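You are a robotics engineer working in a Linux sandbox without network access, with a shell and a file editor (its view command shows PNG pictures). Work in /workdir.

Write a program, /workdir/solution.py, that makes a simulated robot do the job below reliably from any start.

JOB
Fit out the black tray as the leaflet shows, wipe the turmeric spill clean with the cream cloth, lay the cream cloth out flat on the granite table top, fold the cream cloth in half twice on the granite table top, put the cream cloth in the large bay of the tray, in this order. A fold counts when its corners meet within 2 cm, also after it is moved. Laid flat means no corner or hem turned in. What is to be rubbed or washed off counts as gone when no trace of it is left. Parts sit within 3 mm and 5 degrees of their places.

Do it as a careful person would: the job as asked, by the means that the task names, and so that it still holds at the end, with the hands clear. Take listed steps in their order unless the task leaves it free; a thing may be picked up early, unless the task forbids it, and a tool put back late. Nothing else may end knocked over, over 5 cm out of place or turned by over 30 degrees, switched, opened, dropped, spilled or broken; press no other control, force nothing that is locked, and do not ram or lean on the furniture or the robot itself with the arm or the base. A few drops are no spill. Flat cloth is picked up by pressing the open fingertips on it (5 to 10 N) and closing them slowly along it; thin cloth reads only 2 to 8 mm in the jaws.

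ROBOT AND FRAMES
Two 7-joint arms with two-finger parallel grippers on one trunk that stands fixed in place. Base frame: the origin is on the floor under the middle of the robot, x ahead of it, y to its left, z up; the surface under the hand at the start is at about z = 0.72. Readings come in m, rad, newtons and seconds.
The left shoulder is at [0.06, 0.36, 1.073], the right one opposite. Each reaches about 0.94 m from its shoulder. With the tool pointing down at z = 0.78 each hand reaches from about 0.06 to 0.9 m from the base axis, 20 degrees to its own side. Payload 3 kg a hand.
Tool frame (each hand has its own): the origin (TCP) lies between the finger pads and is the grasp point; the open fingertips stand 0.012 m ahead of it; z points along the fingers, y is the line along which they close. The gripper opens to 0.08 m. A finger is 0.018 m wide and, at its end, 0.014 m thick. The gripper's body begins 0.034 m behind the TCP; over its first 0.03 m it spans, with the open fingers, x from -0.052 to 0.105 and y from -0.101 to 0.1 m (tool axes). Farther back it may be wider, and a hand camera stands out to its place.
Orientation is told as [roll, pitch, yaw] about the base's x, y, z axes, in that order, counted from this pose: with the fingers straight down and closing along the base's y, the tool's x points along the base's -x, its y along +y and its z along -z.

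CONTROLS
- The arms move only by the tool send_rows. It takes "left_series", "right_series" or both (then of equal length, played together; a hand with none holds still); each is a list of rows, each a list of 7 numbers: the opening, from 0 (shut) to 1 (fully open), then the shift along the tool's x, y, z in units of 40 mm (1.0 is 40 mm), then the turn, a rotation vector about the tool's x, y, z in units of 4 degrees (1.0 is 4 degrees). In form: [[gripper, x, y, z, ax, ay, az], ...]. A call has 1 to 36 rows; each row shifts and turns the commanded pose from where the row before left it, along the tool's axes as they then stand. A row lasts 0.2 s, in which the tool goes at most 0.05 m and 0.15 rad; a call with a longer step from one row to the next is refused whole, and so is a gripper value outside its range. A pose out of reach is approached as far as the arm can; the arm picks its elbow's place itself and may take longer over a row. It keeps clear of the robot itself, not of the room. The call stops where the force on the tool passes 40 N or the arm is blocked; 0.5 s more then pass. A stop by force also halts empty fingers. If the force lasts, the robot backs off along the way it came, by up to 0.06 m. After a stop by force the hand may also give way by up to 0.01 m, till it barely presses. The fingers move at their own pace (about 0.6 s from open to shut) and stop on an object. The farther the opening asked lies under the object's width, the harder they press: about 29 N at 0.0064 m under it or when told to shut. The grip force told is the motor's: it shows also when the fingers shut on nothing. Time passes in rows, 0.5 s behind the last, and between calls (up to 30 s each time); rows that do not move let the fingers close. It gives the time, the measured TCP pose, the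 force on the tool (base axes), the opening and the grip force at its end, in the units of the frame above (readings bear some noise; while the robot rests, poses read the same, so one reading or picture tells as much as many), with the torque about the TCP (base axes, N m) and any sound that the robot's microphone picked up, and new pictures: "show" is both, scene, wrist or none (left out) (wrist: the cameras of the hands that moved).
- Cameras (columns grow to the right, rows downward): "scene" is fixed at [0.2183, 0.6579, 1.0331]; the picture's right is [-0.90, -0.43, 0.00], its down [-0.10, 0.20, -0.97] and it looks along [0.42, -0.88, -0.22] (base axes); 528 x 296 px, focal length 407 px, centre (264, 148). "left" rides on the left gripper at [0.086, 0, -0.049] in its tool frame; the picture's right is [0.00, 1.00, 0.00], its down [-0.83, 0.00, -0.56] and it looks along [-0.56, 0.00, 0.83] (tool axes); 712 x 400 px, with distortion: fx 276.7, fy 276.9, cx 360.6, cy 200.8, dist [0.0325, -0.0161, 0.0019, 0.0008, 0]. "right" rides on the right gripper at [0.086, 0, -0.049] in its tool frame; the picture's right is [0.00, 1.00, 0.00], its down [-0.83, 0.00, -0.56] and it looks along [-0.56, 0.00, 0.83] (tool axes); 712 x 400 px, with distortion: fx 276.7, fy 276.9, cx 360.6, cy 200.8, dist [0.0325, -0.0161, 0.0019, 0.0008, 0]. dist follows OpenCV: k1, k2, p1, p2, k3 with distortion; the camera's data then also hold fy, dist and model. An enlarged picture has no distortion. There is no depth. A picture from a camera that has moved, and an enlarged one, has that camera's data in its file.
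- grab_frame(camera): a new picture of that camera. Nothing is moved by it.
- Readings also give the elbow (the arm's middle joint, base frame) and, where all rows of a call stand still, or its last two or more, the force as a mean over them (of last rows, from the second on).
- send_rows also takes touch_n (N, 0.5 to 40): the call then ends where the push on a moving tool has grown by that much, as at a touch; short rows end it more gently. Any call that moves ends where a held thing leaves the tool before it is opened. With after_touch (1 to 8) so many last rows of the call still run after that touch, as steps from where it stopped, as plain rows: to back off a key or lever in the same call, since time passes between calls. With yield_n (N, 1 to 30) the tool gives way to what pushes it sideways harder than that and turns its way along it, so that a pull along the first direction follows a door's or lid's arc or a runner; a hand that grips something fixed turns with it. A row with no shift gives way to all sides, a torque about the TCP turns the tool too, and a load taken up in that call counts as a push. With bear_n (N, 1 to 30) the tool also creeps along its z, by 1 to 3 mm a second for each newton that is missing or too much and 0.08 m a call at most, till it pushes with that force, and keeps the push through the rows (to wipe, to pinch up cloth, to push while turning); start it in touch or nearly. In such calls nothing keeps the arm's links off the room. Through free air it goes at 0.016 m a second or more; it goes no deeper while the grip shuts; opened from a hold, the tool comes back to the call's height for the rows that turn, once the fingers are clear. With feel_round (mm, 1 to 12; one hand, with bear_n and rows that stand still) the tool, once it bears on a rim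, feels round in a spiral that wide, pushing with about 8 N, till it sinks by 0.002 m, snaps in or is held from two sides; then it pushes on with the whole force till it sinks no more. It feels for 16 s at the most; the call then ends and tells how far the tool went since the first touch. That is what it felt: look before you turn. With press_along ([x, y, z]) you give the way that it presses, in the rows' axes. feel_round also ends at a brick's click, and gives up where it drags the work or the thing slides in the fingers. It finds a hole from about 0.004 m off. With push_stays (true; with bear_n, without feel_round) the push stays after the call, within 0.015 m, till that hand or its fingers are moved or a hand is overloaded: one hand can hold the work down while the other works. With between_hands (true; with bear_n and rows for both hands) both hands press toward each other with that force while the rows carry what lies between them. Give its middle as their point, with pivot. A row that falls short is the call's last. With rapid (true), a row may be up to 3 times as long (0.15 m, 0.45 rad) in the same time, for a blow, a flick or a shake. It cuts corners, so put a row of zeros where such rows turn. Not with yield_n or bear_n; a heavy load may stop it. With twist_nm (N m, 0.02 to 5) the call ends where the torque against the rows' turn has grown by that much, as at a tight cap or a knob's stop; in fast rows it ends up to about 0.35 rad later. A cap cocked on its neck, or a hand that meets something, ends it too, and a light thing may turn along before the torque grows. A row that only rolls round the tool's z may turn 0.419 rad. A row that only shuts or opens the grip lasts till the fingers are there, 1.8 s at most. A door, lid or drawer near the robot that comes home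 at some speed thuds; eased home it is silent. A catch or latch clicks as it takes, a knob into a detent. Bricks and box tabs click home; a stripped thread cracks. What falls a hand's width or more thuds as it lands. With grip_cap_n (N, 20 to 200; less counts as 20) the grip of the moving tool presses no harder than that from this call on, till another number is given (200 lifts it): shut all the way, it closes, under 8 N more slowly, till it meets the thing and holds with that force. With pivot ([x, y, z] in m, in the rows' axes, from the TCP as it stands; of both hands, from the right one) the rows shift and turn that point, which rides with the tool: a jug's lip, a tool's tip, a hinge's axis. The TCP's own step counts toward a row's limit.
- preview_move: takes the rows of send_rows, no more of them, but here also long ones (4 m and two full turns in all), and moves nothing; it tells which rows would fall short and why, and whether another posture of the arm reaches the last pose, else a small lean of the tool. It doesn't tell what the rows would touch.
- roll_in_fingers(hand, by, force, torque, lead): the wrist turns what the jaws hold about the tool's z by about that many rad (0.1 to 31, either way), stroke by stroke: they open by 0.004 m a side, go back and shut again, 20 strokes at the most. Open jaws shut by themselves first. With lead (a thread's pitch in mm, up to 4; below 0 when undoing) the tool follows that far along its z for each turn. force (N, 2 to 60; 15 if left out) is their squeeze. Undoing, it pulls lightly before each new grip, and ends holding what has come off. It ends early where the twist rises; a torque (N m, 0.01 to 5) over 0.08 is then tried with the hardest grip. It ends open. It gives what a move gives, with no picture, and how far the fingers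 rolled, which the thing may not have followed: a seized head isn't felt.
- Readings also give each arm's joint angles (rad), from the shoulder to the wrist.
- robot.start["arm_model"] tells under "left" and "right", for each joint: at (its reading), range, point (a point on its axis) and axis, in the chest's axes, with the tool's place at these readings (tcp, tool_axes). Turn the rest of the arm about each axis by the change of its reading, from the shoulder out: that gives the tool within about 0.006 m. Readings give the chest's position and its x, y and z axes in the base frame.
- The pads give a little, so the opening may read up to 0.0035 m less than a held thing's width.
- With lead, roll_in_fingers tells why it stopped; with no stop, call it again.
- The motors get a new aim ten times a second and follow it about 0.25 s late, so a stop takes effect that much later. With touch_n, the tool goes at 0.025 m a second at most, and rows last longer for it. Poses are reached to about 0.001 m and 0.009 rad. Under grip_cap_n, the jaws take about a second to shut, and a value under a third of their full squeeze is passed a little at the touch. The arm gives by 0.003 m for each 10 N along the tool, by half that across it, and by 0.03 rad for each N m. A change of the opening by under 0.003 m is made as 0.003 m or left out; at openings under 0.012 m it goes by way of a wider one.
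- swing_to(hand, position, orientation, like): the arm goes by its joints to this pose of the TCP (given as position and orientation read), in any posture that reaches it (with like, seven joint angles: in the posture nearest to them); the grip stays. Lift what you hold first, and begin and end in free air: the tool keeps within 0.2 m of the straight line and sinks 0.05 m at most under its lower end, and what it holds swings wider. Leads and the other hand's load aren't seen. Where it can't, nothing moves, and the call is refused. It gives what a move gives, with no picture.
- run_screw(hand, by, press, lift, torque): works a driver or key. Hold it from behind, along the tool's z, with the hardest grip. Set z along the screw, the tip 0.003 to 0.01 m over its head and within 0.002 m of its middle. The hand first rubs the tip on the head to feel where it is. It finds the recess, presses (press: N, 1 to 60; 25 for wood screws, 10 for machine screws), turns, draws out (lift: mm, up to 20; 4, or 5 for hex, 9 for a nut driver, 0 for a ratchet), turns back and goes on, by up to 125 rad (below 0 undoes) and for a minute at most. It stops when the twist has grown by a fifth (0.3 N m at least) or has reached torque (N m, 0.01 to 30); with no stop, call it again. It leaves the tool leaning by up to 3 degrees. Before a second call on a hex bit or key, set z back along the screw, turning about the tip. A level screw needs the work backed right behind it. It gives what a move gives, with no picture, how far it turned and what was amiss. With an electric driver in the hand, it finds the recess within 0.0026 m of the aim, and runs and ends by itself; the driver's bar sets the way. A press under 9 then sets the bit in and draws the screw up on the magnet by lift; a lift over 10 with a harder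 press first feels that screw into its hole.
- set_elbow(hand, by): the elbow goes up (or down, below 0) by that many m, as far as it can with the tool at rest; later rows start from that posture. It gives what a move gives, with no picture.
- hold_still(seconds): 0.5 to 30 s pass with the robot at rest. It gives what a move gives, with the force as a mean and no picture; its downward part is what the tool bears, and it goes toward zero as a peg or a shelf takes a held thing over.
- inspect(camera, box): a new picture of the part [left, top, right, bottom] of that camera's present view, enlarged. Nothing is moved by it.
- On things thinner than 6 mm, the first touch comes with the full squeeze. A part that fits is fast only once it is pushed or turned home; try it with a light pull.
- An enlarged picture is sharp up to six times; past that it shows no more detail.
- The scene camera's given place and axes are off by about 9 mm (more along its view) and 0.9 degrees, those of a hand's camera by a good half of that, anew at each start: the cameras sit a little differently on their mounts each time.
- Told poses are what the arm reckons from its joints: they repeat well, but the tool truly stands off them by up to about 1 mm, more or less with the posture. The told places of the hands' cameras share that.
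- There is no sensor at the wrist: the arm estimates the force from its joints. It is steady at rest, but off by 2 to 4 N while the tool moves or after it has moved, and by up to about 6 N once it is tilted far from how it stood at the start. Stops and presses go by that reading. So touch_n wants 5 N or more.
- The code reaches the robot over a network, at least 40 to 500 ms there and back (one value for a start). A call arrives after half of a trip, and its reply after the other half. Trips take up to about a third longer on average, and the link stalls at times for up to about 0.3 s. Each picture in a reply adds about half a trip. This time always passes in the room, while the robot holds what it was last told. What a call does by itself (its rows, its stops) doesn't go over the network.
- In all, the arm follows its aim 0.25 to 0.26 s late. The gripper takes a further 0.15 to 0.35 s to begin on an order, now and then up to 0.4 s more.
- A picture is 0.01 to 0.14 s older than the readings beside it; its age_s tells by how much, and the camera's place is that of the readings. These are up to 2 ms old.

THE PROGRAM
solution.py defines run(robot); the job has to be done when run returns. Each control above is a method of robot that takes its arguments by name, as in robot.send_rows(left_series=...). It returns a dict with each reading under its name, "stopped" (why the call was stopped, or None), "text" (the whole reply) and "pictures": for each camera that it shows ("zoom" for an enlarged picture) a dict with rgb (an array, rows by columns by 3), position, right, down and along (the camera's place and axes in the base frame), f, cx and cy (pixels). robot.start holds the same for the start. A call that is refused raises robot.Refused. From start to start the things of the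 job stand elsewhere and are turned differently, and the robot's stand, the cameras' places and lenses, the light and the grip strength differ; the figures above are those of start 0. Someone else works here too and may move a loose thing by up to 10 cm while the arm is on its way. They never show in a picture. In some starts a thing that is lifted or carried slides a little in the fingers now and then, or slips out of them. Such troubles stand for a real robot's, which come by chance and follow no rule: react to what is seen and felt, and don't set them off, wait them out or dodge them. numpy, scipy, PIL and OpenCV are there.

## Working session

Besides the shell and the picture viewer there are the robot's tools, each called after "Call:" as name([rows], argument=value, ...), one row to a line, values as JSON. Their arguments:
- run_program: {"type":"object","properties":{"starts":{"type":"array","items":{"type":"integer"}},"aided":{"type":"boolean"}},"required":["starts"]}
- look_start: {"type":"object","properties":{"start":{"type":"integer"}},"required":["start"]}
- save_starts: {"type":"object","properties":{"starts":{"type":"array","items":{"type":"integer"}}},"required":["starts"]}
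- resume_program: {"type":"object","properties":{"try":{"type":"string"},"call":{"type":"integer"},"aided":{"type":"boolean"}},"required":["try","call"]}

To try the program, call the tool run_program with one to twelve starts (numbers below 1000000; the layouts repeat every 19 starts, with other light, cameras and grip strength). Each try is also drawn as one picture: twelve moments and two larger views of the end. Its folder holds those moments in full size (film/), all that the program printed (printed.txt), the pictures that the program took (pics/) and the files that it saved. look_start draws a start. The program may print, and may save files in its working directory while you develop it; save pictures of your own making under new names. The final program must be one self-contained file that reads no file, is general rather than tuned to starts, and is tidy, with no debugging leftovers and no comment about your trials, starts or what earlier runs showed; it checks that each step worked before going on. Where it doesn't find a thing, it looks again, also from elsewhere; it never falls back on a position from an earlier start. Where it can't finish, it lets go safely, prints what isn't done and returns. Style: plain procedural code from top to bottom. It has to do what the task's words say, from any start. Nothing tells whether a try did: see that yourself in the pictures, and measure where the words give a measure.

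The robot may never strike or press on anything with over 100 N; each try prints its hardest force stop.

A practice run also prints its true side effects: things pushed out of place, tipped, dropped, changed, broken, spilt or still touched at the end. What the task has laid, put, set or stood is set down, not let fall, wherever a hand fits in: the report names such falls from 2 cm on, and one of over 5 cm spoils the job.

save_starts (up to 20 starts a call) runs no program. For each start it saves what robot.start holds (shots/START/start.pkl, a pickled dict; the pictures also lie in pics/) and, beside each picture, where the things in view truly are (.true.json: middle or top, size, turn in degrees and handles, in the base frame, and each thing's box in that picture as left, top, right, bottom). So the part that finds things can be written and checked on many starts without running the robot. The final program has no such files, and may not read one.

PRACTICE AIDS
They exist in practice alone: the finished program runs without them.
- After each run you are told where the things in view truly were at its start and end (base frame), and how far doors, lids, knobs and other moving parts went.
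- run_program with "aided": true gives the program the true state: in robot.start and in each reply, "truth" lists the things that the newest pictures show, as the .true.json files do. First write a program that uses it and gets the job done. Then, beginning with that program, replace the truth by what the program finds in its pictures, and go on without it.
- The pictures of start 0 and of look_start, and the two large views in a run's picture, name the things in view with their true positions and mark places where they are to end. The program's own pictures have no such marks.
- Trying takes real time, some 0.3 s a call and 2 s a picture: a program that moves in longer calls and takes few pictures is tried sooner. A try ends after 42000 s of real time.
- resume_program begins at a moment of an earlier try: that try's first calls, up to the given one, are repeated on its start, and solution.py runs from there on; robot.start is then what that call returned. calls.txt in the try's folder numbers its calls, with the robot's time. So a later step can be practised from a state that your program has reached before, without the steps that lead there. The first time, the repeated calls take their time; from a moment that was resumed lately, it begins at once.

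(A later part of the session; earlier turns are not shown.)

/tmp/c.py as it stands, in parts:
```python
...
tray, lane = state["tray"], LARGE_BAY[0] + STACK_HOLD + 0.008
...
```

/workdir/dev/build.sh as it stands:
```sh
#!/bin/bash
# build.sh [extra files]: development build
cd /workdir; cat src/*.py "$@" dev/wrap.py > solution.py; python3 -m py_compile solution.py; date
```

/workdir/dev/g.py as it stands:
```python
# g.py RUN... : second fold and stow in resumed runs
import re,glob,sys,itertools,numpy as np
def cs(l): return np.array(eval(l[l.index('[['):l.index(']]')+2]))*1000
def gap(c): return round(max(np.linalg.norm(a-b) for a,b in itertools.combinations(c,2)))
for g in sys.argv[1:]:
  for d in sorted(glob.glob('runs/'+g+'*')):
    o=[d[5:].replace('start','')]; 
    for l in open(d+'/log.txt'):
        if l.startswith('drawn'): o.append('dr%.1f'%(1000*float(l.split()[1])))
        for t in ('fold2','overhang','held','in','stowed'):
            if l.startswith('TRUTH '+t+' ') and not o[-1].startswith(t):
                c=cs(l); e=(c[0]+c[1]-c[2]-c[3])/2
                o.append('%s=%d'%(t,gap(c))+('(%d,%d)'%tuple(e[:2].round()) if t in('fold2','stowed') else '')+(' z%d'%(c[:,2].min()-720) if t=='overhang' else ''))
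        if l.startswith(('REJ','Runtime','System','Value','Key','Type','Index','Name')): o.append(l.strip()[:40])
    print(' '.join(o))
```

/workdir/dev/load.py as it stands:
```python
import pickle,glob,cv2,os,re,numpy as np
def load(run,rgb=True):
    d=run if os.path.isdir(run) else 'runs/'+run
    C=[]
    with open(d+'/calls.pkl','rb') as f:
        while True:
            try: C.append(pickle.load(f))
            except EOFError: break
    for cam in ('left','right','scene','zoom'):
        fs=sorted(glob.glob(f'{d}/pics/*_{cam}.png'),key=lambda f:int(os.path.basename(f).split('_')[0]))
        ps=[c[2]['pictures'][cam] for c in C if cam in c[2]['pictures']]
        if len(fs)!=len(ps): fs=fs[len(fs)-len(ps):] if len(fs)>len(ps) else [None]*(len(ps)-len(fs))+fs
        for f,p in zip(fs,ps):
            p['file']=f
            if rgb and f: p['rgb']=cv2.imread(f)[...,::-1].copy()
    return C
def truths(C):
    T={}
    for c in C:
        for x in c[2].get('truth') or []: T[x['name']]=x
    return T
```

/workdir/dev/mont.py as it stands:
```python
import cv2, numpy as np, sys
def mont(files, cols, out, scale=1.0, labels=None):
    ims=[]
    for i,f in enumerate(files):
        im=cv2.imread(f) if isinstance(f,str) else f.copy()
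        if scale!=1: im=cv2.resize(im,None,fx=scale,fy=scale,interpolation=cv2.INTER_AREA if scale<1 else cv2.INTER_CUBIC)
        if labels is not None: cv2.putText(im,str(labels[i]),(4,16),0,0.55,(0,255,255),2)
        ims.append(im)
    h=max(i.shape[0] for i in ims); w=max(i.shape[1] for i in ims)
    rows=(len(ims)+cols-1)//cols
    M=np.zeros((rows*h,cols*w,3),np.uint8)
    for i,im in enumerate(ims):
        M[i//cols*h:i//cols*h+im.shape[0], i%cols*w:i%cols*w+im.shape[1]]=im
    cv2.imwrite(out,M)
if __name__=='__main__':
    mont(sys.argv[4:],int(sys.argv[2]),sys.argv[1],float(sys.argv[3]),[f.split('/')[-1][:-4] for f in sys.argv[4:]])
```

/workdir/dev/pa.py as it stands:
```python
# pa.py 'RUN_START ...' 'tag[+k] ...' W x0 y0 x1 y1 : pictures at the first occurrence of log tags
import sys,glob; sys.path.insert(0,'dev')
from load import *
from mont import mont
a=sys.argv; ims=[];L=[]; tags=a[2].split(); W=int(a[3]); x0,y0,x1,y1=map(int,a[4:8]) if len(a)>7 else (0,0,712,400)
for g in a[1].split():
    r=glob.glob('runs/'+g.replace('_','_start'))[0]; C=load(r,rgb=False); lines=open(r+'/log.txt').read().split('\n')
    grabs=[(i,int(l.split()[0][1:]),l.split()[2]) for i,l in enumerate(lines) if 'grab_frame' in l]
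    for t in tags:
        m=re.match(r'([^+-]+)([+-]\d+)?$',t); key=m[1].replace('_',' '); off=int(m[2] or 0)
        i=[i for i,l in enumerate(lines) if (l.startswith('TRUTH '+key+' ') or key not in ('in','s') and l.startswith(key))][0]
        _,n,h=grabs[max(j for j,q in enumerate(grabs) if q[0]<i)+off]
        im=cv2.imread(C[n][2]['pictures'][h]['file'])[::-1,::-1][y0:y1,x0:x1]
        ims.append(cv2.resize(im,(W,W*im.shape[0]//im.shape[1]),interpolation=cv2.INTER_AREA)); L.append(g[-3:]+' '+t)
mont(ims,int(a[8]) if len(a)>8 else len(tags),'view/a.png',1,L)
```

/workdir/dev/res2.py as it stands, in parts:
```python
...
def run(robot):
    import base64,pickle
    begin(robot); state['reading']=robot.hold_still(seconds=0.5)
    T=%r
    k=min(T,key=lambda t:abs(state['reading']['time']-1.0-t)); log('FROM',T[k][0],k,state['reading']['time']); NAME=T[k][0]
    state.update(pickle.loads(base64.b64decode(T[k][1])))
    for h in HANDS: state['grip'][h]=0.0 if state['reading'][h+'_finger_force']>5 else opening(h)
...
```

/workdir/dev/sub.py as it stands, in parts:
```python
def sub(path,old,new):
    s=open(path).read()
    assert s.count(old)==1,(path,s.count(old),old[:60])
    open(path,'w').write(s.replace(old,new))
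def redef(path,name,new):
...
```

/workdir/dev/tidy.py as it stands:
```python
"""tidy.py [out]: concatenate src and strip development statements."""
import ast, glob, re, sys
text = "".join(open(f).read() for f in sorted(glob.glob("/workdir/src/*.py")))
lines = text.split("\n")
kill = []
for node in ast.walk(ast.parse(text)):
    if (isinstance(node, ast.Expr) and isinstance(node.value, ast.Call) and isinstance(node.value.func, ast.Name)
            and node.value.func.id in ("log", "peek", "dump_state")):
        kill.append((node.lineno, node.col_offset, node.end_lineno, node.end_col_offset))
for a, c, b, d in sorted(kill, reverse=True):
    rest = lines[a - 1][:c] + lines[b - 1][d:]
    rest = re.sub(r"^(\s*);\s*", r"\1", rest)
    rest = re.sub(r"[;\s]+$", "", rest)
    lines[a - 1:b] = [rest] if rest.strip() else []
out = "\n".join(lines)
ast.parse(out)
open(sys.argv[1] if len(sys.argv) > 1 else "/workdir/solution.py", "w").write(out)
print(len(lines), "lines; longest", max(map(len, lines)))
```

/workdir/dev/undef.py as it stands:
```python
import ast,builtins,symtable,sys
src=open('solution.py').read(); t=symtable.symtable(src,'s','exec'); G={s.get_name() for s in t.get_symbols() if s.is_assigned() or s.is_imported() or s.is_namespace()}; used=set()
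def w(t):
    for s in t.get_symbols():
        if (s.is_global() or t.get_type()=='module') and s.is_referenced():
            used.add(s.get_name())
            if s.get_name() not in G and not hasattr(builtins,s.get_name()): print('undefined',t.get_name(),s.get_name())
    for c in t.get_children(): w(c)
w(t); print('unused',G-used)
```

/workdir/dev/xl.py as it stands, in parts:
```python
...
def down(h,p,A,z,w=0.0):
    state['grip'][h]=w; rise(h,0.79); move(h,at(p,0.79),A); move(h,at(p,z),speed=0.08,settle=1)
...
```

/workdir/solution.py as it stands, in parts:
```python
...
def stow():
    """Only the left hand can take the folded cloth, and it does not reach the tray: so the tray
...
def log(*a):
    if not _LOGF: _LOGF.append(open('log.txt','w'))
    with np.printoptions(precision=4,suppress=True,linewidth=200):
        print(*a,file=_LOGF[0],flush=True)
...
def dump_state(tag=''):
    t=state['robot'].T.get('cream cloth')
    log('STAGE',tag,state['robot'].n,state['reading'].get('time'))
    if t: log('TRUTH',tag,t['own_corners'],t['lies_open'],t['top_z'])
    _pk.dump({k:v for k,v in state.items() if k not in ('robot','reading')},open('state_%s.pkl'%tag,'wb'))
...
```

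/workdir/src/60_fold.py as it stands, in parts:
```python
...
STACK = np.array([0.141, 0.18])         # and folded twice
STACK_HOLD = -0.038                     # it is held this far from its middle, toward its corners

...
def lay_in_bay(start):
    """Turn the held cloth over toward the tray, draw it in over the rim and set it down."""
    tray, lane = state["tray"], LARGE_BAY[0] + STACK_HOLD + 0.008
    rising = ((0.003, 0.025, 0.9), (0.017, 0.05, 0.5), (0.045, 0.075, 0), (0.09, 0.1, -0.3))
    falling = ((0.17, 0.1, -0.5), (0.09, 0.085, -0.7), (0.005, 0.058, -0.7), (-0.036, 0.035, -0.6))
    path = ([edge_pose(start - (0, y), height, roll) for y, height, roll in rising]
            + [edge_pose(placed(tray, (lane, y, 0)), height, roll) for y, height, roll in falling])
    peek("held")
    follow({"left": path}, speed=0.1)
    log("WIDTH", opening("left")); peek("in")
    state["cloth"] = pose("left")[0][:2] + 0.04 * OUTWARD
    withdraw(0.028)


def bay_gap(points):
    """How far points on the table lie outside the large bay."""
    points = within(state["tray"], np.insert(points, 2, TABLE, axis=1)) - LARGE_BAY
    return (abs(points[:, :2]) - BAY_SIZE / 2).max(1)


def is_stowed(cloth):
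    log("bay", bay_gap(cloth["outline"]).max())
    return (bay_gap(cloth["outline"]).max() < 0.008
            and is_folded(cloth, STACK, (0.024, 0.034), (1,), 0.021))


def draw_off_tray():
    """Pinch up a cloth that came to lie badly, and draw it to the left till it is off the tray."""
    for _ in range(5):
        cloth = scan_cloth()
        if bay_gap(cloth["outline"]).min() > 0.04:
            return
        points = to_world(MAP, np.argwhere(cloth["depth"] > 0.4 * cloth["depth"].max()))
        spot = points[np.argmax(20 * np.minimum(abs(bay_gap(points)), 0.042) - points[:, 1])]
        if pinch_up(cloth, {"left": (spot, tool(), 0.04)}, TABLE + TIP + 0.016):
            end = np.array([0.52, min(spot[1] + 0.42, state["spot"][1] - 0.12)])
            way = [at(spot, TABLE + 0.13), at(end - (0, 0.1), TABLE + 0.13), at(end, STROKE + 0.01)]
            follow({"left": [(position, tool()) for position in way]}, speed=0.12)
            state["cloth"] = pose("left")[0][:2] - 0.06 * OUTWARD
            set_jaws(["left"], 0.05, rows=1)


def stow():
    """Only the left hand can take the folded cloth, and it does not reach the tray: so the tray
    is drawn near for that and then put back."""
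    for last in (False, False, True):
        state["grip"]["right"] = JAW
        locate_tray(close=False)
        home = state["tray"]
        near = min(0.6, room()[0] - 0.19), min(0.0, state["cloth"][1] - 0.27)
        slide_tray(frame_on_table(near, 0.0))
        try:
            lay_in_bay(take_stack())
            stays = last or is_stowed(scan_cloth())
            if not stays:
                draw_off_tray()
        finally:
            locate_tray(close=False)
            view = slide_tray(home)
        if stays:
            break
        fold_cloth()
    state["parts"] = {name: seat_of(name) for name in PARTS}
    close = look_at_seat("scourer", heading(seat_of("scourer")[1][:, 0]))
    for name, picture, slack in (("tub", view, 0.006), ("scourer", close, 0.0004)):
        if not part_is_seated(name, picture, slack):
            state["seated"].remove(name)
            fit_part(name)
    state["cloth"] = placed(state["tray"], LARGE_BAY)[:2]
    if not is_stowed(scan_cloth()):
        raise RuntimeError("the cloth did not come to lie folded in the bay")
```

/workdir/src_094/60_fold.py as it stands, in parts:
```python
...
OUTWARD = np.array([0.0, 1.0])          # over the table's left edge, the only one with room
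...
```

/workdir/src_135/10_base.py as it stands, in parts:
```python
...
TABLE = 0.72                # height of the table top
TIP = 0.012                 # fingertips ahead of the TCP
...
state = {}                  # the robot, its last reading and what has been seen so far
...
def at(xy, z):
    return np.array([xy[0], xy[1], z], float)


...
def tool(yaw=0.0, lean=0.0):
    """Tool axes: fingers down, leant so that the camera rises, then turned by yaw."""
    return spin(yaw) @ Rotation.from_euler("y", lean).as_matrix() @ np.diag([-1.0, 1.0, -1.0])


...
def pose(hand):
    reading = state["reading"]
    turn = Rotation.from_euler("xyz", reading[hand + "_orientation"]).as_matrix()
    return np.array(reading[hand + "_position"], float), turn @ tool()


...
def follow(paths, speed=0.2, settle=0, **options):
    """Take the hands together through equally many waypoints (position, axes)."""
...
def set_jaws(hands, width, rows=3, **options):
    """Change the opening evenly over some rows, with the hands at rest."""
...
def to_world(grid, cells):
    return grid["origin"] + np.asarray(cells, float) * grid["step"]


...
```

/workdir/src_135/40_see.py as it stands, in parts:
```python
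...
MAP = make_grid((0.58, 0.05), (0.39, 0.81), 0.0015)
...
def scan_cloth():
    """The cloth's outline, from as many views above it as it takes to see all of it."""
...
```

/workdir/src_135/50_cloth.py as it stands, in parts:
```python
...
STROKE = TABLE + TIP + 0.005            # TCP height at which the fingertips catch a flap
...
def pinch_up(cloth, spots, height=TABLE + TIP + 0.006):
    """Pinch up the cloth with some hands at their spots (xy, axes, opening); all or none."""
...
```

Call:
resume_program(try="145_start558", call=228, aided=true)

```text
start 558: the program ran to its end; ended at 455 s after 30 calls; force stops 0; side effects: none; picture: runs/147_start558/film.png
truly, at the start (base frame, m): yellow rack middle [0.624, -0.198, 0.734], turned 25.0 degrees; white soap tub middle [0.537, -0.059, 0.742], turned -44.0 degrees; green scourer middle [0.724, -0.085, 0.73], turned -25.0 degrees; cream cloth middle [0.584, 0.253, 0.725], its own corners [[0.577, 0.286, 0.725], [0.443, 0.102, 0.724], [0.507, 0.249, 0.722], [0.728, 0.404, 0.721]], 57% lying open; turmeric spill middle [0.59, -0.05, 0.72], turned -90.0 degrees; granite table top top [0.65, -0.05, 0.72], turned -90.0 degrees; large bay of the tray top [0.602, -0.385, 0.724], turned -90.0 degrees; black tray middle [0.645, -0.385, 0.733], turned -90.0 degrees
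truly, at the end (base frame, m): yellow rack middle [0.716, 0.035, 0.738], turned 90.0 degrees; white soap tub middle [0.716, -0.065, 0.746], turned -27.0 degrees; green scourer middle [0.716, 0.035, 0.762], turned -90.0 degrees; cream cloth middle [0.56, -0.005, 0.731], its own corners [[0.477, -0.069, 0.734], [0.478, -0.073, 0.728], [0.479, -0.074, 0.727], [0.482, -0.074, 0.725]], 25% lying open; granite table top top [0.65, -0.05, 0.72], turned -90.0 degrees; large bay of the tray top [0.558, -0.001, 0.724], turned -90.0 degrees; black tray middle [0.601, -0.001, 0.733], turned -90.0 degrees; leaflet middle [0.948, -0.038, 0.853], turned -86.0 degrees
```

```bash
cd /workdir; python3 dev/g.py 147; python3 dev/pa.py '147_558' 'STEP+2 STEP+3 STEP+4 STEP+5 in bay' 420 156 20 556 320 3
```

```text
147_558 in=24 stowed=11(-3,3)
```

View /workdir/view/a.png

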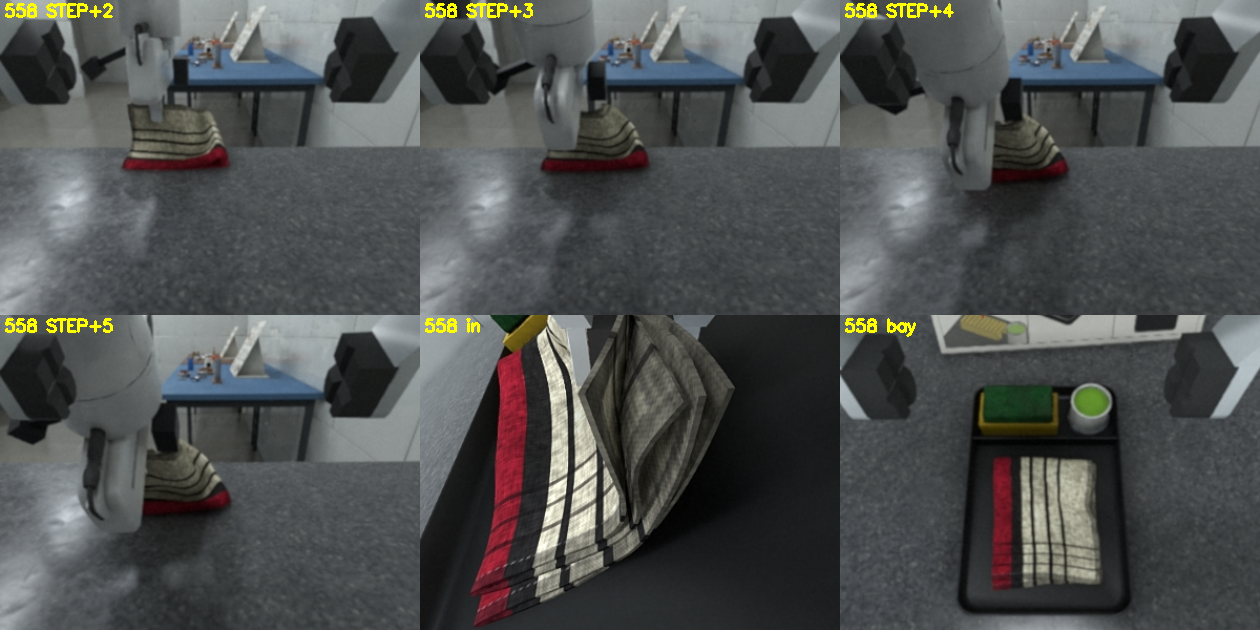

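```bash
cd /workdir; python3 - <<'E'
import sys; sys.path.insert(0,'dev')
from sub import *
f='src/60_fold.py'
sub(f,'STACK_HOLD = -0.038 ','STACK_HOLD = -0.035 ')
sub(f,'''    """Turn the held cloth over toward the tray, draw it in over the rim and set it down."""''','''    """Roll the held cloth over toward the tray, draw it in over the rim and set it down.
    It is kept low, since only a tight curve keeps its free ends from flopping."""''')
sub(f,'''    rising = ((0.003, 0.025, 0.9), (0.017, 0.05, 0.5), (0.045, 0.075, 0), (0.09, 0.1, -0.3))
    falling = ((0.17, 0.1, -0.5), (0.09, 0.085, -0.7), (0.005, 0.058, -0.7), (-0.036, 0.035, -0.6))
''','''    rising = ((0.003, 0.025, 0.9), (0.017, 0.05, 0.5), (0.045, 0.066, 0), (0.09, 0.072, -0.45),
              (0.14, 0.072, -0.7))
    falling = ((0.17, 0.075, -0.7), (0.09, 0.075, -0.7), (0.005, 0.058, -0.7), (-0.034, 0.035, -0.6))
''')
redef(f,'draw_off_tray','''
def draw_off_tray():
    """Pinch up a cloth that came to lie badly and draw it to the left; whether it left the tray."""
    for width in np.repeat((0.06, 0.04, 0.075, 0.05, 0.06), 2):
        cloth = scan_cloth()
        if bay_gap(cloth["outline"]).min() > 0.04:
            return True
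        points = to_world(MAP, np.argwhere(cloth["depth"] > 0.4 * cloth["depth"].max()))
        clearance = np.minimum(abs(bay_gap(points)), width / 2 + 0.022)
        spot = points[np.argmax(20 * clearance - points[:, 1])]
        if pinch_up(cloth, {"left": (spot, tool(), width)}, TABLE + TIP + 0.016):
            end = np.array([0.52, min(spot[1] + 0.42, state["spot"][1] - 0.12)])
            way = [at(spot, TABLE + 0.13), at(end - (0, 0.1), TABLE + 0.13), at(end, STROKE + 0.01)]
            follow({"left": [(position, tool()) for position in way]}, speed=0.12)
            state["cloth"] = pose("left")[0][:2] - 0.06 * OUTWARD
            set_jaws(["left"], 0.05, rows=1)
    return False
''')
sub(f,'''            stays = last or is_stowed(scan_cloth())
            if not stays:
                draw_off_tray()
''','''            stays = last or is_stowed(scan_cloth()) or not draw_off_tray()
''')
E
grep -n '^TRUTH \(flat\|rel1\|s \|arc\|fold2\)\|^spread\|^size\|^beyond\|^hem\|^WIDTH\|held thing' runs/145_start560/log.txt | awk -F: '$1>200' | head -60 | cut -c1-150
```

```text
239:WIDTH 0.0044 0.0056
241:WIDTH 0.0028 0.0024
264:TRUTH flat [[0.437, -0.074, 0.726], [0.71, -0.084, 0.722], [0.723, 0.264, 0.721], [0.445, 0.268, 0.722]] 0.98 0.732
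270:hem left [ 0.0025 -0.0001]
272:hem right [-0.001  0.   ]
279:WIDTH 0.0024 0.0026
281:WIDTH 0.0024 0.0026
290:TRUTH rel1 [[0.454, -0.075, 0.722], [0.512, -0.07, 0.725], [0.541, 0.247, 0.757], [0.463, 0.275, 0.722]] 0.42 0.757
292:beyond left 4
294:beyond right -4
297:TRUTH s [[0.431, -0.076, 0.721], [0.418, -0.073, 0.74], [0.455, 0.265, 0.724], [0.399, 0.264, 0.722]] 0.44 0.742
302:size [-29. -20.  -1.   8.]
334:WIDTH 0.0082 0.0056
336:WIDTH 0.0044 0.005
365:  #224 432.2 send_ {'bear_n': 8} L [0.5028, 0.1959, 0.7353] [0.014, 0.0, -1.602] F[-0.1, -1.0, 4.2] w0.0054 R [0.5093, -0.1087, 0.7358] [0.0, 0.0,
368:WIDTH 0.0026 0.0032
370:WIDTH 0.0026 0.0028
409:WIDTH 0.0028 0.0024
411:WIDTH 0.0028 0.0024
439:WIDTH 0.0024 0.0038
441:WIDTH 0.0024 0.0026
472:WIDTH 0.0026 0.0024
474:WIDTH 0.0026 0.0024
510:TRUTH flat [[0.716, -0.086, 0.721], [0.445, -0.075, 0.725], [0.454, 0.274, 0.721], [0.726, 0.267, 0.731]] 1.0 0.731
516:hem left [-0.0035  0.0001]
518:hem right [0. 0.]
525:WIDTH 0.0064 0.0044
527:WIDTH 0.002 0.0024
536:TRUTH rel1 [[0.464, -0.068, 0.747], [0.461, -0.081, 0.723], [0.474, 0.274, 0.721], [0.481, 0.262, 0.724]] 0.5 0.749
538:beyond left 0
540:beyond right -1
543:TRUTH s [[0.41, -0.038, 0.725], [0.42, -0.074, 0.721], [0.479, 0.274, 0.721], [0.484, 0.261, 0.723]] 0.5 0.744
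551:size [  0. -13. -17.   3.]
573:WIDTH 0.0036 0.004
575:WIDTH 0.0036 0.0026
603:WIDTH 0.0056 0.004
605:WIDTH 0.0032 0.0026
635:WIDTH 0.0048 0.004
637:WIDTH 0.0034 0.0026
664:  #440 887.3 send_ {'bear_n': 8} L [0.48, 0.174, 0.7355] [0.002, -0.003, -1.484] F[-0.4, 0.7, 4.1] w0.0056 R [0.5222, -0.1071, 0.7344] [0.004, -0.
667:WIDTH 0.0024 0.0024
669:WIDTH 0.0024 0.0024
699:WIDTH 0.0068 0.0048
701:WIDTH 0.0026 0.0024
727:WIDTH 0.0048 0.0042
729:WIDTH 0.0026 0.0026
777:TRUTH flat [[0.729, 0.273, 0.722], [0.461, 0.28, 0.721], [0.443, -0.072, 0.728], [0.715, -0.074, 0.727]] 1.0 0.731
783:hem left [0. 0.]
785:hem right [-0.003   0.0001]
792:WIDTH 0.003 0.0026
794:WIDTH 0.0028 0.0026
803:TRUTH rel1 [[0.473, 0.28, 0.738], [0.474, 0.28, 0.721], [0.461, -0.077, 0.728], [0.467, -0.07, 0.735]] 0.51 0.738
805:beyond left 5
807:beyond right -25
810:TRUTH s [[0.469, 0.281, 0.734], [0.474, 0.28, 0.721], [0.46, -0.077, 0.727], [0.461, -0.069, 0.731]] 0.52 0.738
815:size [ 1. -1. -0. 11.]
818:spread 1 [ 4 20] 10.2 0.17 0.24
821:spread 2 [13 14] 9.6 0.38 0.39
839:WIDTH 0.0028
842:TRUTH arc [[0.445, 0.346, 0.746], [0.451, 0.358, 0.765], [0.444, 0.342, 0.727], [0.444, 0.349, 0.728]] 0.27 0.765
```

```bash
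cd /workdir; sed -n '246,297p' runs/145_start560/log.txt | cut -c1-260 | sed 's/SPILL//' | grep -v 'grab_frame'; python3 dev/pa.py '145_560' 'flat hem_left rel1 beyond_right s size' 420 0 0 712 400 3
```

```text
  #143 279.2 send_  L [0.5505, 0.0455, 1.04] [-0.002, 0.304, 0.0] F[-0.2, 0.7, -0.5] w0.0796 R [0.3812, -0.4403, 0.9904] [0.003, 0.009, 0.003] F[0.6, 0.7, -0.2] w0.0504 
  #145 281.1 send_  L [0.3987, 0.0561, 1.0401] [-0.005, 0.295, -0.002] F[2.6, -1.2, 0.1] w0.0796 R [0.3803, -0.4388, 0.9897] [-0.002, -0.002, 0.005] F[0.1, 0.3, 0.3] w0.0504 
sheet [0.5148 0.0421] 3.09 [ 0.01    0.0118  0.0133 -0.0001] 0.95 1
flat [-11.  -4. -12.  -8.] [-1.  3. -0.  4.] [[0.335, -0.079], [0.678, -0.098], [0.686, 0.177], [0.344, 0.192]]
  #147 286.3 send_  L [0.5951, 0.1181, 0.7947] [-0.004, 0.007, -2.386] F[-0.2, -1.3, -0.3] w0.0396 R [0.4379, -0.0338, 0.7957] [0.0, 0.002, 0.756] F[-0.2, 1.8, -0.8] w0.0404 
unmoved [0, 0]
  #149 288.1 send_  L [0.5947, 0.1178, 0.7376] [0.0, -0.007, -2.384] F[0.4, 0.2, -0.1] w0.0396 R [0.4347, -0.0338, 0.7385] [-0.002, -0.004, 0.754] F[1.0, 0.0, -0.8] w0.0404 
  #150 289.8 send_ {'bear_n': 8} L [0.5956, 0.1173, 0.7343] [0.0, -0.005, -2.384] F[-0.4, 1.1, 8.2] w0.0398 R [0.4354, -0.0335, 0.7338] [-0.002, -0.005, 0.754] F[0.2, -0.2, 7.5] w0.0404 
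  #151 293.0 send_ {'bear_n': 8} L [0.5056, 0.1745, 0.734] [0.0, -0.007, -0.758] F[1.9, -0.4, 9.1] w0.0396 R [0.6641, 0.0244, 0.7338] [-0.002, 0.0, 2.386] F[-0.1, -2.5, 8.8] w0.0398 
  #152 294.4 send_  L [0.5036, 0.1757, 0.7912] [0.0, 0.0, -0.758] F[0.2, -0.5, -0.9] w0.0796 R [0.6636, 0.0246, 0.7919] [0.0, 0.0, 2.384] F[-1.5, -0.4, -0.4] w0.0398 
  #153 298.8 send_  L [0.5853, 0.0993, 1.0403] [-0.002, 0.297, 0.0] F[0.0, 1.6, -0.8] w0.0796 R [0.3814, -0.4398, 0.9895] [0.003, 0.0, 0.005] F[0.7, 0.7, -0.7] w0.0398 
sheet [0.5846 0.0977] 1.54 [ 0.0118 -0.0011  0.0091  0.0123] 0.96 1
flat [-11.  -6.  -9.  -2.] [-1.  3.  3.  5.] [[0.445, 0.266], [0.437, -0.076], [0.71, -0.082], [0.722, 0.263]]
STAGE flat 154 298.8
TRUTH flat [[0.437, -0.074, 0.726], [0.71, -0.084, 0.722], [0.723, 0.264, 0.721], [0.445, 0.268, 0.722]] 0.98 0.732
  #155 302.9 send_  L [0.7051, 0.2441, 0.7948] [0.004, 0.0, -1.604] F[-0.3, -0.3, 0.4] w0.0416 R [0.6953, -0.0633, 0.7935] [0.0, 0.002, 1.529] F[-0.6, 0.5, 1.0] w0.0428 
unmoved [0, 0]
  #157 304.2 send_  L [0.7054, 0.2431, 0.7947] [-0.008, 0.005, -1.604] F[0.6, -1.3, 0.7] w0.0416 R [0.6953, -0.0606, 0.7949] [0.0, 0.002, 1.538] F[-0.6, 0.5, -0.1] w0.0428 
hem left [ 0.0025 -0.0001]
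hem right [-0.001  0.   ]
  #160 305.6 send_  L [0.7077, 0.2429, 0.7957] [0.003, 0.0, -1.604] F[-1.0, -0.5, -0.3] w0.0416 R [0.6936, -0.0614, 0.7947] [0.0, 0.002, 1.538] F[-0.5, 0.5, -0.6] w0.0428 
unmoved [0, 0]
  #162 307.6 send_  L [0.7073, 0.2436, 0.7377] [0.003, 0.0, -1.604] F[0.3, -1.1, 1.3] w0.0416 R [0.694, -0.0609, 0.7382] [0.0, 0.002, 1.538] F[-1.3, 1.0, -0.7] w0.0428 
  #163 309.4 send_ {'bear_n': 8, 'grip_cap_n': 200} L [0.7082, 0.2433, 0.734] [0.002, 0.002, -1.606] F[-0.1, 1.1, 8.2] w0.0418 R [0.6943, -0.0605, 0.7337] [0.003, 0.002, 1.538] F[-1.6, -0.9, 8.1] w0.0428 
  #164 314.4 send_ {'bear_n': 8} L [0.7084, 0.2431, 0.734] [0.003, 0.0, -1.609] F[-0.5, -0.9, 7.4] w0.0024 R [0.6949, -0.0596, 0.7339] [0.002, -0.005, 1.543] F[-1.3, 0.9, 7.3] w0.0026 
WIDTH 0.0024 0.0026
  #165 315.6 send_  L [0.7072, 0.243, 0.7446] [0.0, -0.002, -1.609] F[0.7, -0.4, -1.1] w0.0024 R [0.6934, -0.061, 0.7443] [0.004, -0.004, 1.543] F[-0.6, 1.7, -1.3] w0.0026 
WIDTH 0.0024 0.0026
  #166 318.2 send_  L [0.5673, 0.2462, 0.8172] [0.122, -0.002, -1.609] F[2.3, -2.5, -0.2] w0.0024 R [0.5552, -0.0616, 0.8173] [-0.119, -0.002, 1.525] F[-0.1, 3.4, -1.1] w0.0026 
near [0.4673 0.2767] [ 0.4523 -0.0732]
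  #169 320.6 send_  L [0.5048, 0.2527, 0.7527] [0.298, -0.001, -1.626] F[-0.4, -4.5, 1.0] w0.0024 R [0.4877, -0.0564, 0.7526] [-0.3, -0.002, 1.52] F[-0.2, 4.6, -1.1] w0.0026 
  #170 322.8 send_  L [0.5046, 0.254, 0.7521] [0.295, 0.004, -1.628] F[-0.8, -0.6, 1.2] w0.0796 R [0.4881, -0.058, 0.7512] [-0.302, 0.002, 1.519] F[-1.0, 0.8, -0.6] w0.0796 
  #171 324.2 send_  L [0.4925, 0.2538, 0.7949] [0.155, -0.002, -1.613] F[1.0, 0.8, 1.0] w0.0796 R [0.4784, -0.056, 0.7954] [-0.155, 0.0, 1.527] F[0.0, 0.3, 0.1] w0.0796 
TRUTH rel1 [[0.454, -0.075, 0.722], [0.512, -0.07, 0.725], [0.541, 0.247, 0.757], [0.463, 0.275, 0.722]] 0.42 0.757
beyond left 4
beyond right -4
  #175 329.5 send_  L [0.4467, 0.2646, 0.7948] [-0.003, 0.0, -1.614] F[0.0, -0.7, -0.6] w0.0 R [0.434, -0.0595, 0.7943] [0.004, 0.0, 1.525] F[0.3, 0.2, -1.1] w0.0 
TRUTH s [[0.431, -0.076, 0.721], [0.418, -0.073, 0.74], [0.455, 0.265, 0.724], [0.399, 0.264, 0.722]] 0.44 0.742
```

View /workdir/view/a.png

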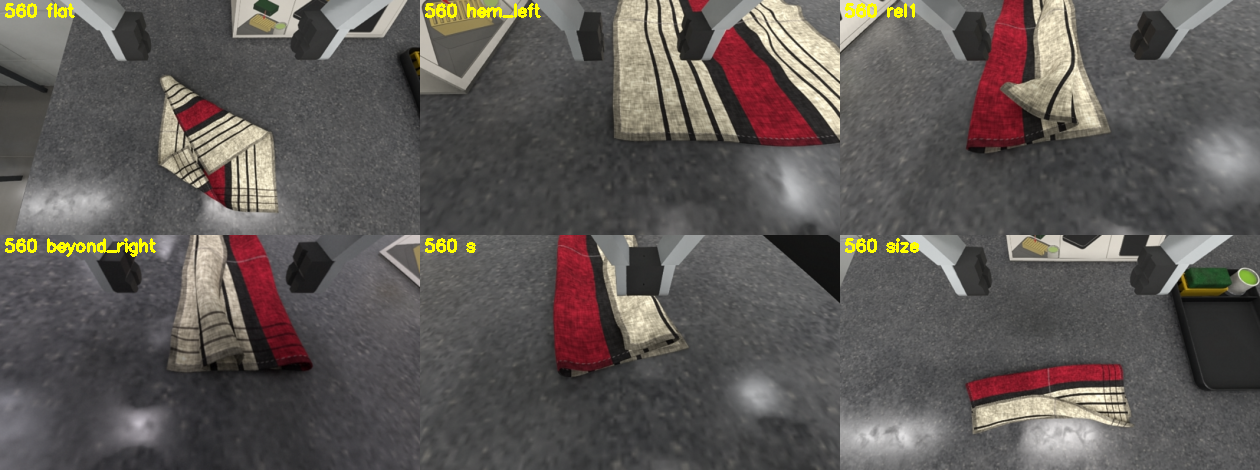

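```bash
cd /workdir; cat > /tmp/c.py <<'E'
if NAME=='145_558':
    state['cloth']=np.array([0.53,0.0]); log('DRAWN', draw_off_tray()); dump_state('off')
else:
    stow(); dump_state('stowed')
E
python3 dev/res2.py '145_558:overhang 141_547:fold2' /tmp/c.py; sed -i "s/k=min(T,key=lambda t:abs(state\['reading'\]\['time'\]-1.0-t))/k=min(T,key=lambda t:abs(state['reading']['time']-1.0-t)) if state['reading']['time']<420 else 411.5/; s/k=min(T,key=lambda t:abs(state\['reading'\]\['time'\]-1.0-t)) if/k=411.0 if/" solution.py; grep -n 'k=411' solution.py | cut -c1-120
```

```text
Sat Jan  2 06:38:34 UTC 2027
145_start558 call 228 t 411.5
141_start547 call 223 t 411.0
2112:    k=411.0 if state['reading']['time']<420 else 411.5; log('FROM',T[k][0],k,state['reading']['time']); NAME=T[k][0
```

Call:
resume_program(try="145_start558", call=240, aided=true)

```text
start 558: the program ran to its end; ended at 523 s after 46 calls; force stops 0; side effects: none; picture: runs/148_start558/film.png
truly, at the start (base frame, m): yellow rack middle [0.624, -0.198, 0.734], turned 25.0 degrees; white soap tub middle [0.537, -0.059, 0.742], turned -44.0 degrees; green scourer middle [0.724, -0.085, 0.73], turned -25.0 degrees; cream cloth middle [0.584, 0.253, 0.725], its own corners [[0.577, 0.286, 0.725], [0.443, 0.102, 0.724], [0.507, 0.249, 0.722], [0.728, 0.404, 0.721]], 57% lying open; turmeric spill middle [0.59, -0.05, 0.72], turned -90.0 degrees; granite table top top [0.65, -0.05, 0.72], turned -90.0 degrees; large bay of the tray top [0.602, -0.385, 0.724], turned -90.0 degrees; black tray middle [0.645, -0.385, 0.733], turned -90.0 degrees
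truly, at the end (base frame, m): yellow rack middle [0.713, 0.032, 0.738], turned 92.0 degrees; white soap tub middle [0.716, -0.069, 0.746], turned -25.0 degrees; green scourer middle [0.713, 0.032, 0.762], turned -89.0 degrees; cream cloth middle [0.533, 0.43, 0.731], its own corners [[0.432, 0.45, 0.727], [0.458, 0.408, 0.742], [0.48, 0.504, 0.722], [0.482, 0.531, 0.732]], 29% lying open; granite table top top [0.65, -0.05, 0.72], turned -90.0 degrees; large bay of the tray top [0.556, -0.01, 0.724], turned -88.0 degrees
```

Call:
resume_program(try="141_start547", call=223, aided=true)

```text
start 547: the program ran to its end; ended at 551 s after 95 calls; force stops 0; side effects: none; picture: runs/149_start547/film.png
truly, at the start (base frame, m): yellow rack middle [0.791, -0.035, 0.734], turned 85.0 degrees; white soap tub middle [0.738, 0.125, 0.742], turned -113.0 degrees; green scourer middle [0.633, -0.111, 0.73], turned 153.0 degrees; cream cloth middle [0.634, 0.313, 0.725], its own corners [[0.633, 0.348, 0.725], [0.47, 0.189, 0.724], [0.558, 0.323, 0.722], [0.803, 0.436, 0.721]], 57% lying open; turmeric spill middle [0.59, -0.05, 0.72], turned -90.0 degrees; granite table top top [0.65, -0.05, 0.72], turned -90.0 degrees; large bay of the tray top [0.602, -0.385, 0.724], turned -90.0 degrees; black tray middle [0.645, -0.385, 0.733], turned -90.0 degrees
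truly, at the end (base frame, m): yellow rack middle [0.761, -0.351, 0.738], turned 90.0 degrees; white soap tub middle [0.761, -0.451, 0.746], turned -54.0 degrees; green scourer middle [0.761, -0.348, 0.762], turned 90.0 degrees; cream cloth middle [0.604, -0.385, 0.73], its own corners [[0.524, -0.454, 0.735], [0.525, -0.455, 0.729], [0.525, -0.457, 0.727], [0.528, -0.459, 0.725]], 27% lying open; granite table top top [0.65, -0.05, 0.72], turned -90.0 degrees; large bay of the tray top [0.603, -0.386, 0.724], turned -91.0 degrees; black tray middle [0.646, -0.387, 0.733], turned -91.0 degrees
```

```bash
cd /workdir; python3 dev/g.py 149; grep -v grab_frame runs/148*/log.txt | cut -c1-170 | head -50
```

```text
149_547 overhang=10 z-10 held=12 in=25 stowed=12(-2,4)
  #1 438.6 hold_ {'seconds': 0.5} 
FROM 145_558 411.5 438.6
  #2 439.6 send_  L [0.3801, 0.4801, 0.9894] [0.002, 0.002, 0.002] F[-0.1, -1.9, -0.4] w0.0284 R [0.5298, 0.0004, 1.0397] [0.005, 0.299, 0.004] F[2.0, 1.6, 0.7] w0.0799 
  #4 443.5 send_  L [0.5253, -0.0495, 0.7973] [-0.002, -0.005, -0.003] F[0.5, -1.1, -1.0] w0.0605 R [0.3786, -0.4404, 0.9907] [0.0, -0.002, 0.0] F[0.7, 1.3, -0.1] w0.0799
unmoved [263, 0]
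  #6 445.7 send_  L [0.5551, 0.0038, 1.0401] [0.0, 0.297, -0.003] F[0.9, -1.6, -0.3] w0.0799 R [0.3797, -0.4397, 0.9908] [0.0, -0.002, 0.002] F[0.2, 0.4, 0.1] w0.0799 
  #8 448.0 send_  L [0.5185, -0.0493, 0.795] [0.0, 0.003, 0.003] F[0.2, -1.0, -0.9] w0.0599 R [0.3796, -0.4401, 0.99] [-0.003, 0.002, -0.005] F[-0.2, 0.2, 1.2] w0.0799 
  #9 449.4 send_  L [0.5179, -0.0494, 0.7487] [0.0, 0.003, 0.003] F[-0.3, -1.3, -0.6] w0.0599 
  #10 451.2 send_ {'bear_n': 8, 'grip_cap_n': 200} L [0.518, -0.05, 0.7397] [0.008, 0.002, 0.005] F[-3.1, 0.8, 9.4] w0.0603 
  #11 455.2 send_ {'bear_n': 8} L [0.5196, -0.0496, 0.7407] [-0.002, -0.003, 0.0] F[-0.3, 1.8, 8.0] w0.0034 
WIDTH 0.0034
  #12 456.2 send_  L [0.5183, -0.0492, 0.7507] [-0.002, -0.002, -0.002] F[0.6, 0.7, -1.4] w0.0032 
WIDTH 0.0032
  #13 461.8 send_  L [0.5194, 0.3712, 0.748] [0.002, 0.0, 0.005] F[0.8, -1.4, 0.4] w0.0032 
  #14 463.8 send_  L [0.5193, 0.3716, 0.7478] [0.002, 0.002, 0.005] F[0.7, -1.2, -0.4] w0.0497 
  #15 464.8 send_  L [0.5192, 0.3713, 0.7945] [0.002, 0.002, 0.005] F[1.4, -1.5, -0.8] w0.0797 
  #16 466.8 send_  L [0.5189, 0.3127, 1.0404] [-0.001, 0.304, -0.004] F[-0.6, 0.3, -1.6] w0.0797 R [0.3797, -0.4401, 0.99] [-0.003, 0.002, -0.005] F[-1.0, 1.3, 0.6] w0.07
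  #18 469.2 send_  L [0.528, 0.1423, 0.7949] [0.0, -0.004, 0.003] F[0.8, -2.9, -0.9] w0.0398 R [0.3797, -0.4405, 0.99] [0.007, -0.002, 0.003] F[0.4, 2.3, 0.3] w0.0799 
unmoved [6, 0]
  #20 470.8 send_  L [0.5255, 0.1429, 0.7483] [0.0, -0.002, -0.004] F[0.2, -0.3, -0.1] w0.0396 
  #21 472.6 send_ {'bear_n': 8, 'grip_cap_n': 200} L [0.5259, 0.1431, 0.7353] [-0.004, -0.002, -0.003] F[-0.5, 1.0, 3.2] w0.0392 
  #22 477.4 send_ {'bear_n': 8} L [0.5269, 0.1415, 0.7345] [-0.005, -0.004, -0.002] F[-0.3, 0.0, 8.2] w0.0 
WIDTH 0.0
WIDTH 0.0
  #23 479.6 send_  L [0.5273, 0.1418, 0.7349] [-0.007, -0.003, -0.002] F[0.1, 0.1, 1.8] w0.0394 
  #24 480.8 send_  L [0.5262, 0.1425, 0.7907] [0.0, 0.0, -0.002] F[0.4, -1.8, -0.8] w0.0796 
  #25 483.0 send_  L [0.5121, 0.2598, 1.0394] [0.002, 0.3, 0.0] F[0.8, -0.7, -1.5] w0.0796 R [0.3799, -0.4401, 0.9899] [-0.003, 0.002, 0.004] F[0.2, 1.6, -1.1] w0.0799 
  #27 485.2 send_  L [0.5257, 0.1426, 0.7961] [-0.002, 0.0, -0.002] F[1.1, -1.1, -0.8] w0.0394 R [0.3796, -0.4401, 0.99] [-0.003, 0.002, 0.004] F[0.5, 1.4, 0.1] w0.0799 
unmoved [4, 0]
  #29 487.1 send_  L [0.5262, 0.1429, 0.7477] [-0.002, 0.0, -0.002] F[-0.4, -1.7, -1.0] w0.0394 
  #30 488.9 send_ {'bear_n': 8, 'grip_cap_n': 200} L [0.5273, 0.1423, 0.7345] [-0.007, -0.003, -0.002] F[-1.1, -0.1, 8.4] w0.0392 
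  #31 492.1 send_ {'bear_n': 8} L [0.5275, 0.1414, 0.7347] [-0.005, -0.006, 0.004] F[0.2, -2.3, 5.9] w0.0 
WIDTH 0.0
WIDTH 0.0
  #32 494.4 send_  L [0.5279, 0.1416, 0.7351] [-0.007, -0.005, 0.003] F[-0.5, -0.6, 1.6] w0.0387 
  #33 495.6 send_  L [0.5267, 0.1428, 0.7911] [-0.003, -0.001, 0.003] F[0.8, -0.6, -0.5] w0.0797 
  #34 497.6 send_  L [0.5147, 0.2601, 1.0401] [-0.001, 0.297, 0.0] F[-0.1, -1.6, -0.9] w0.0797 R [0.3796, -0.4399, 0.9901] [0.0, -0.001, 0.0] F[0.6, 0.7, 0.7] w0.0799 
  #36 499.8 send_  L [0.4728, 0.162, 0.7945] [0.004, 0.003, 0.002] F[-1.5, -0.9, 1.3] w0.0747 R [0.3799, -0.4399, 0.99] [0.0, -0.001, 0.0] F[1.4, 2.0, 0.4] w0.0799 
unmoved [0, 0]
  #38 501.4 send_  L [0.4735, 0.1605, 0.7483] [-0.004, 0.0, -0.007] F[-0.2, -1.3, 0.1] w0.0747 
  #39 503.2 send_ {'bear_n': 8, 'grip_cap_n': 200} L [0.474, 0.1599, 0.7349] [-0.002, -0.002, -0.005] F[-2.3, -1.1, 8.8] w0.0747 
  #40 512.2 send_ {'bear_n': 8} L [0.4742, 0.1602, 0.735] [-0.004, -0.005, -0.002] F[-1.0, -1.5, 6.8] w0.0045 
WIDTH 0.0045
  #41 513.2 send_  L [0.474, 0.1604, 0.7467] [-0.002, -0.003, -0.003] F[-0.4, -1.6, -1.2] w0.0043 
WIDTH 0.0043
  #42 518.2 send_  L [0.5192, 0.5149, 0.7477] [0.002, 0.002, 0.0] F[0.9, -0.1, 0.8] w0.0047 
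  #43 520.0 send_  L [0.519, 0.515, 0.7479] [0.002, 0.002, 0.002] F[0.7, 0.3, -1.3] w0.0504 
  #44 521.0 send_  L [0.5189, 0.5154, 0.7948] [0.002, 0.002, 0.0] F[0.7, -0.3, -1.6] w0.0799 
  #45 523.0 send_  L [0.5195, 0.4552, 1.0403] [0.0, 0.3, -0.002] F[-0.9, -1.6, -1.4] w0.0799 R [0.3806, -0.4405, 0.9899] [0.0, -0.001, 0.0] F[0.9, 1.4, -0.5] w0.0799 
DRAWN True
```

```bash
cd /workdir && python3 dev/tidy.py && python3 dev/undef.py; wc solution.py; awk 'length>110' solution.py | head; grep -n -i -E "trial|start [0-9]|debug|run [0-9]|save|open\(" solution.py | head -20
```

```text
2064 lines; longest 108
unused {'run'}
 2063 11623 93540 solution.py
361:        trial = [make_view({**picture, "rgb": np.zeros(3)}, guess[:6] + error, 1.0)
364:        gaps = [(cast(trial[a], pairs[:, 0], z) - cast(trial[b], pairs[:, 1], z))[:, :2].ravel()
1522:def stroke_open(cloth, way, depth):
1703:        stroke_open(cloth, way, min(depth + 0.01, 0.1))
```

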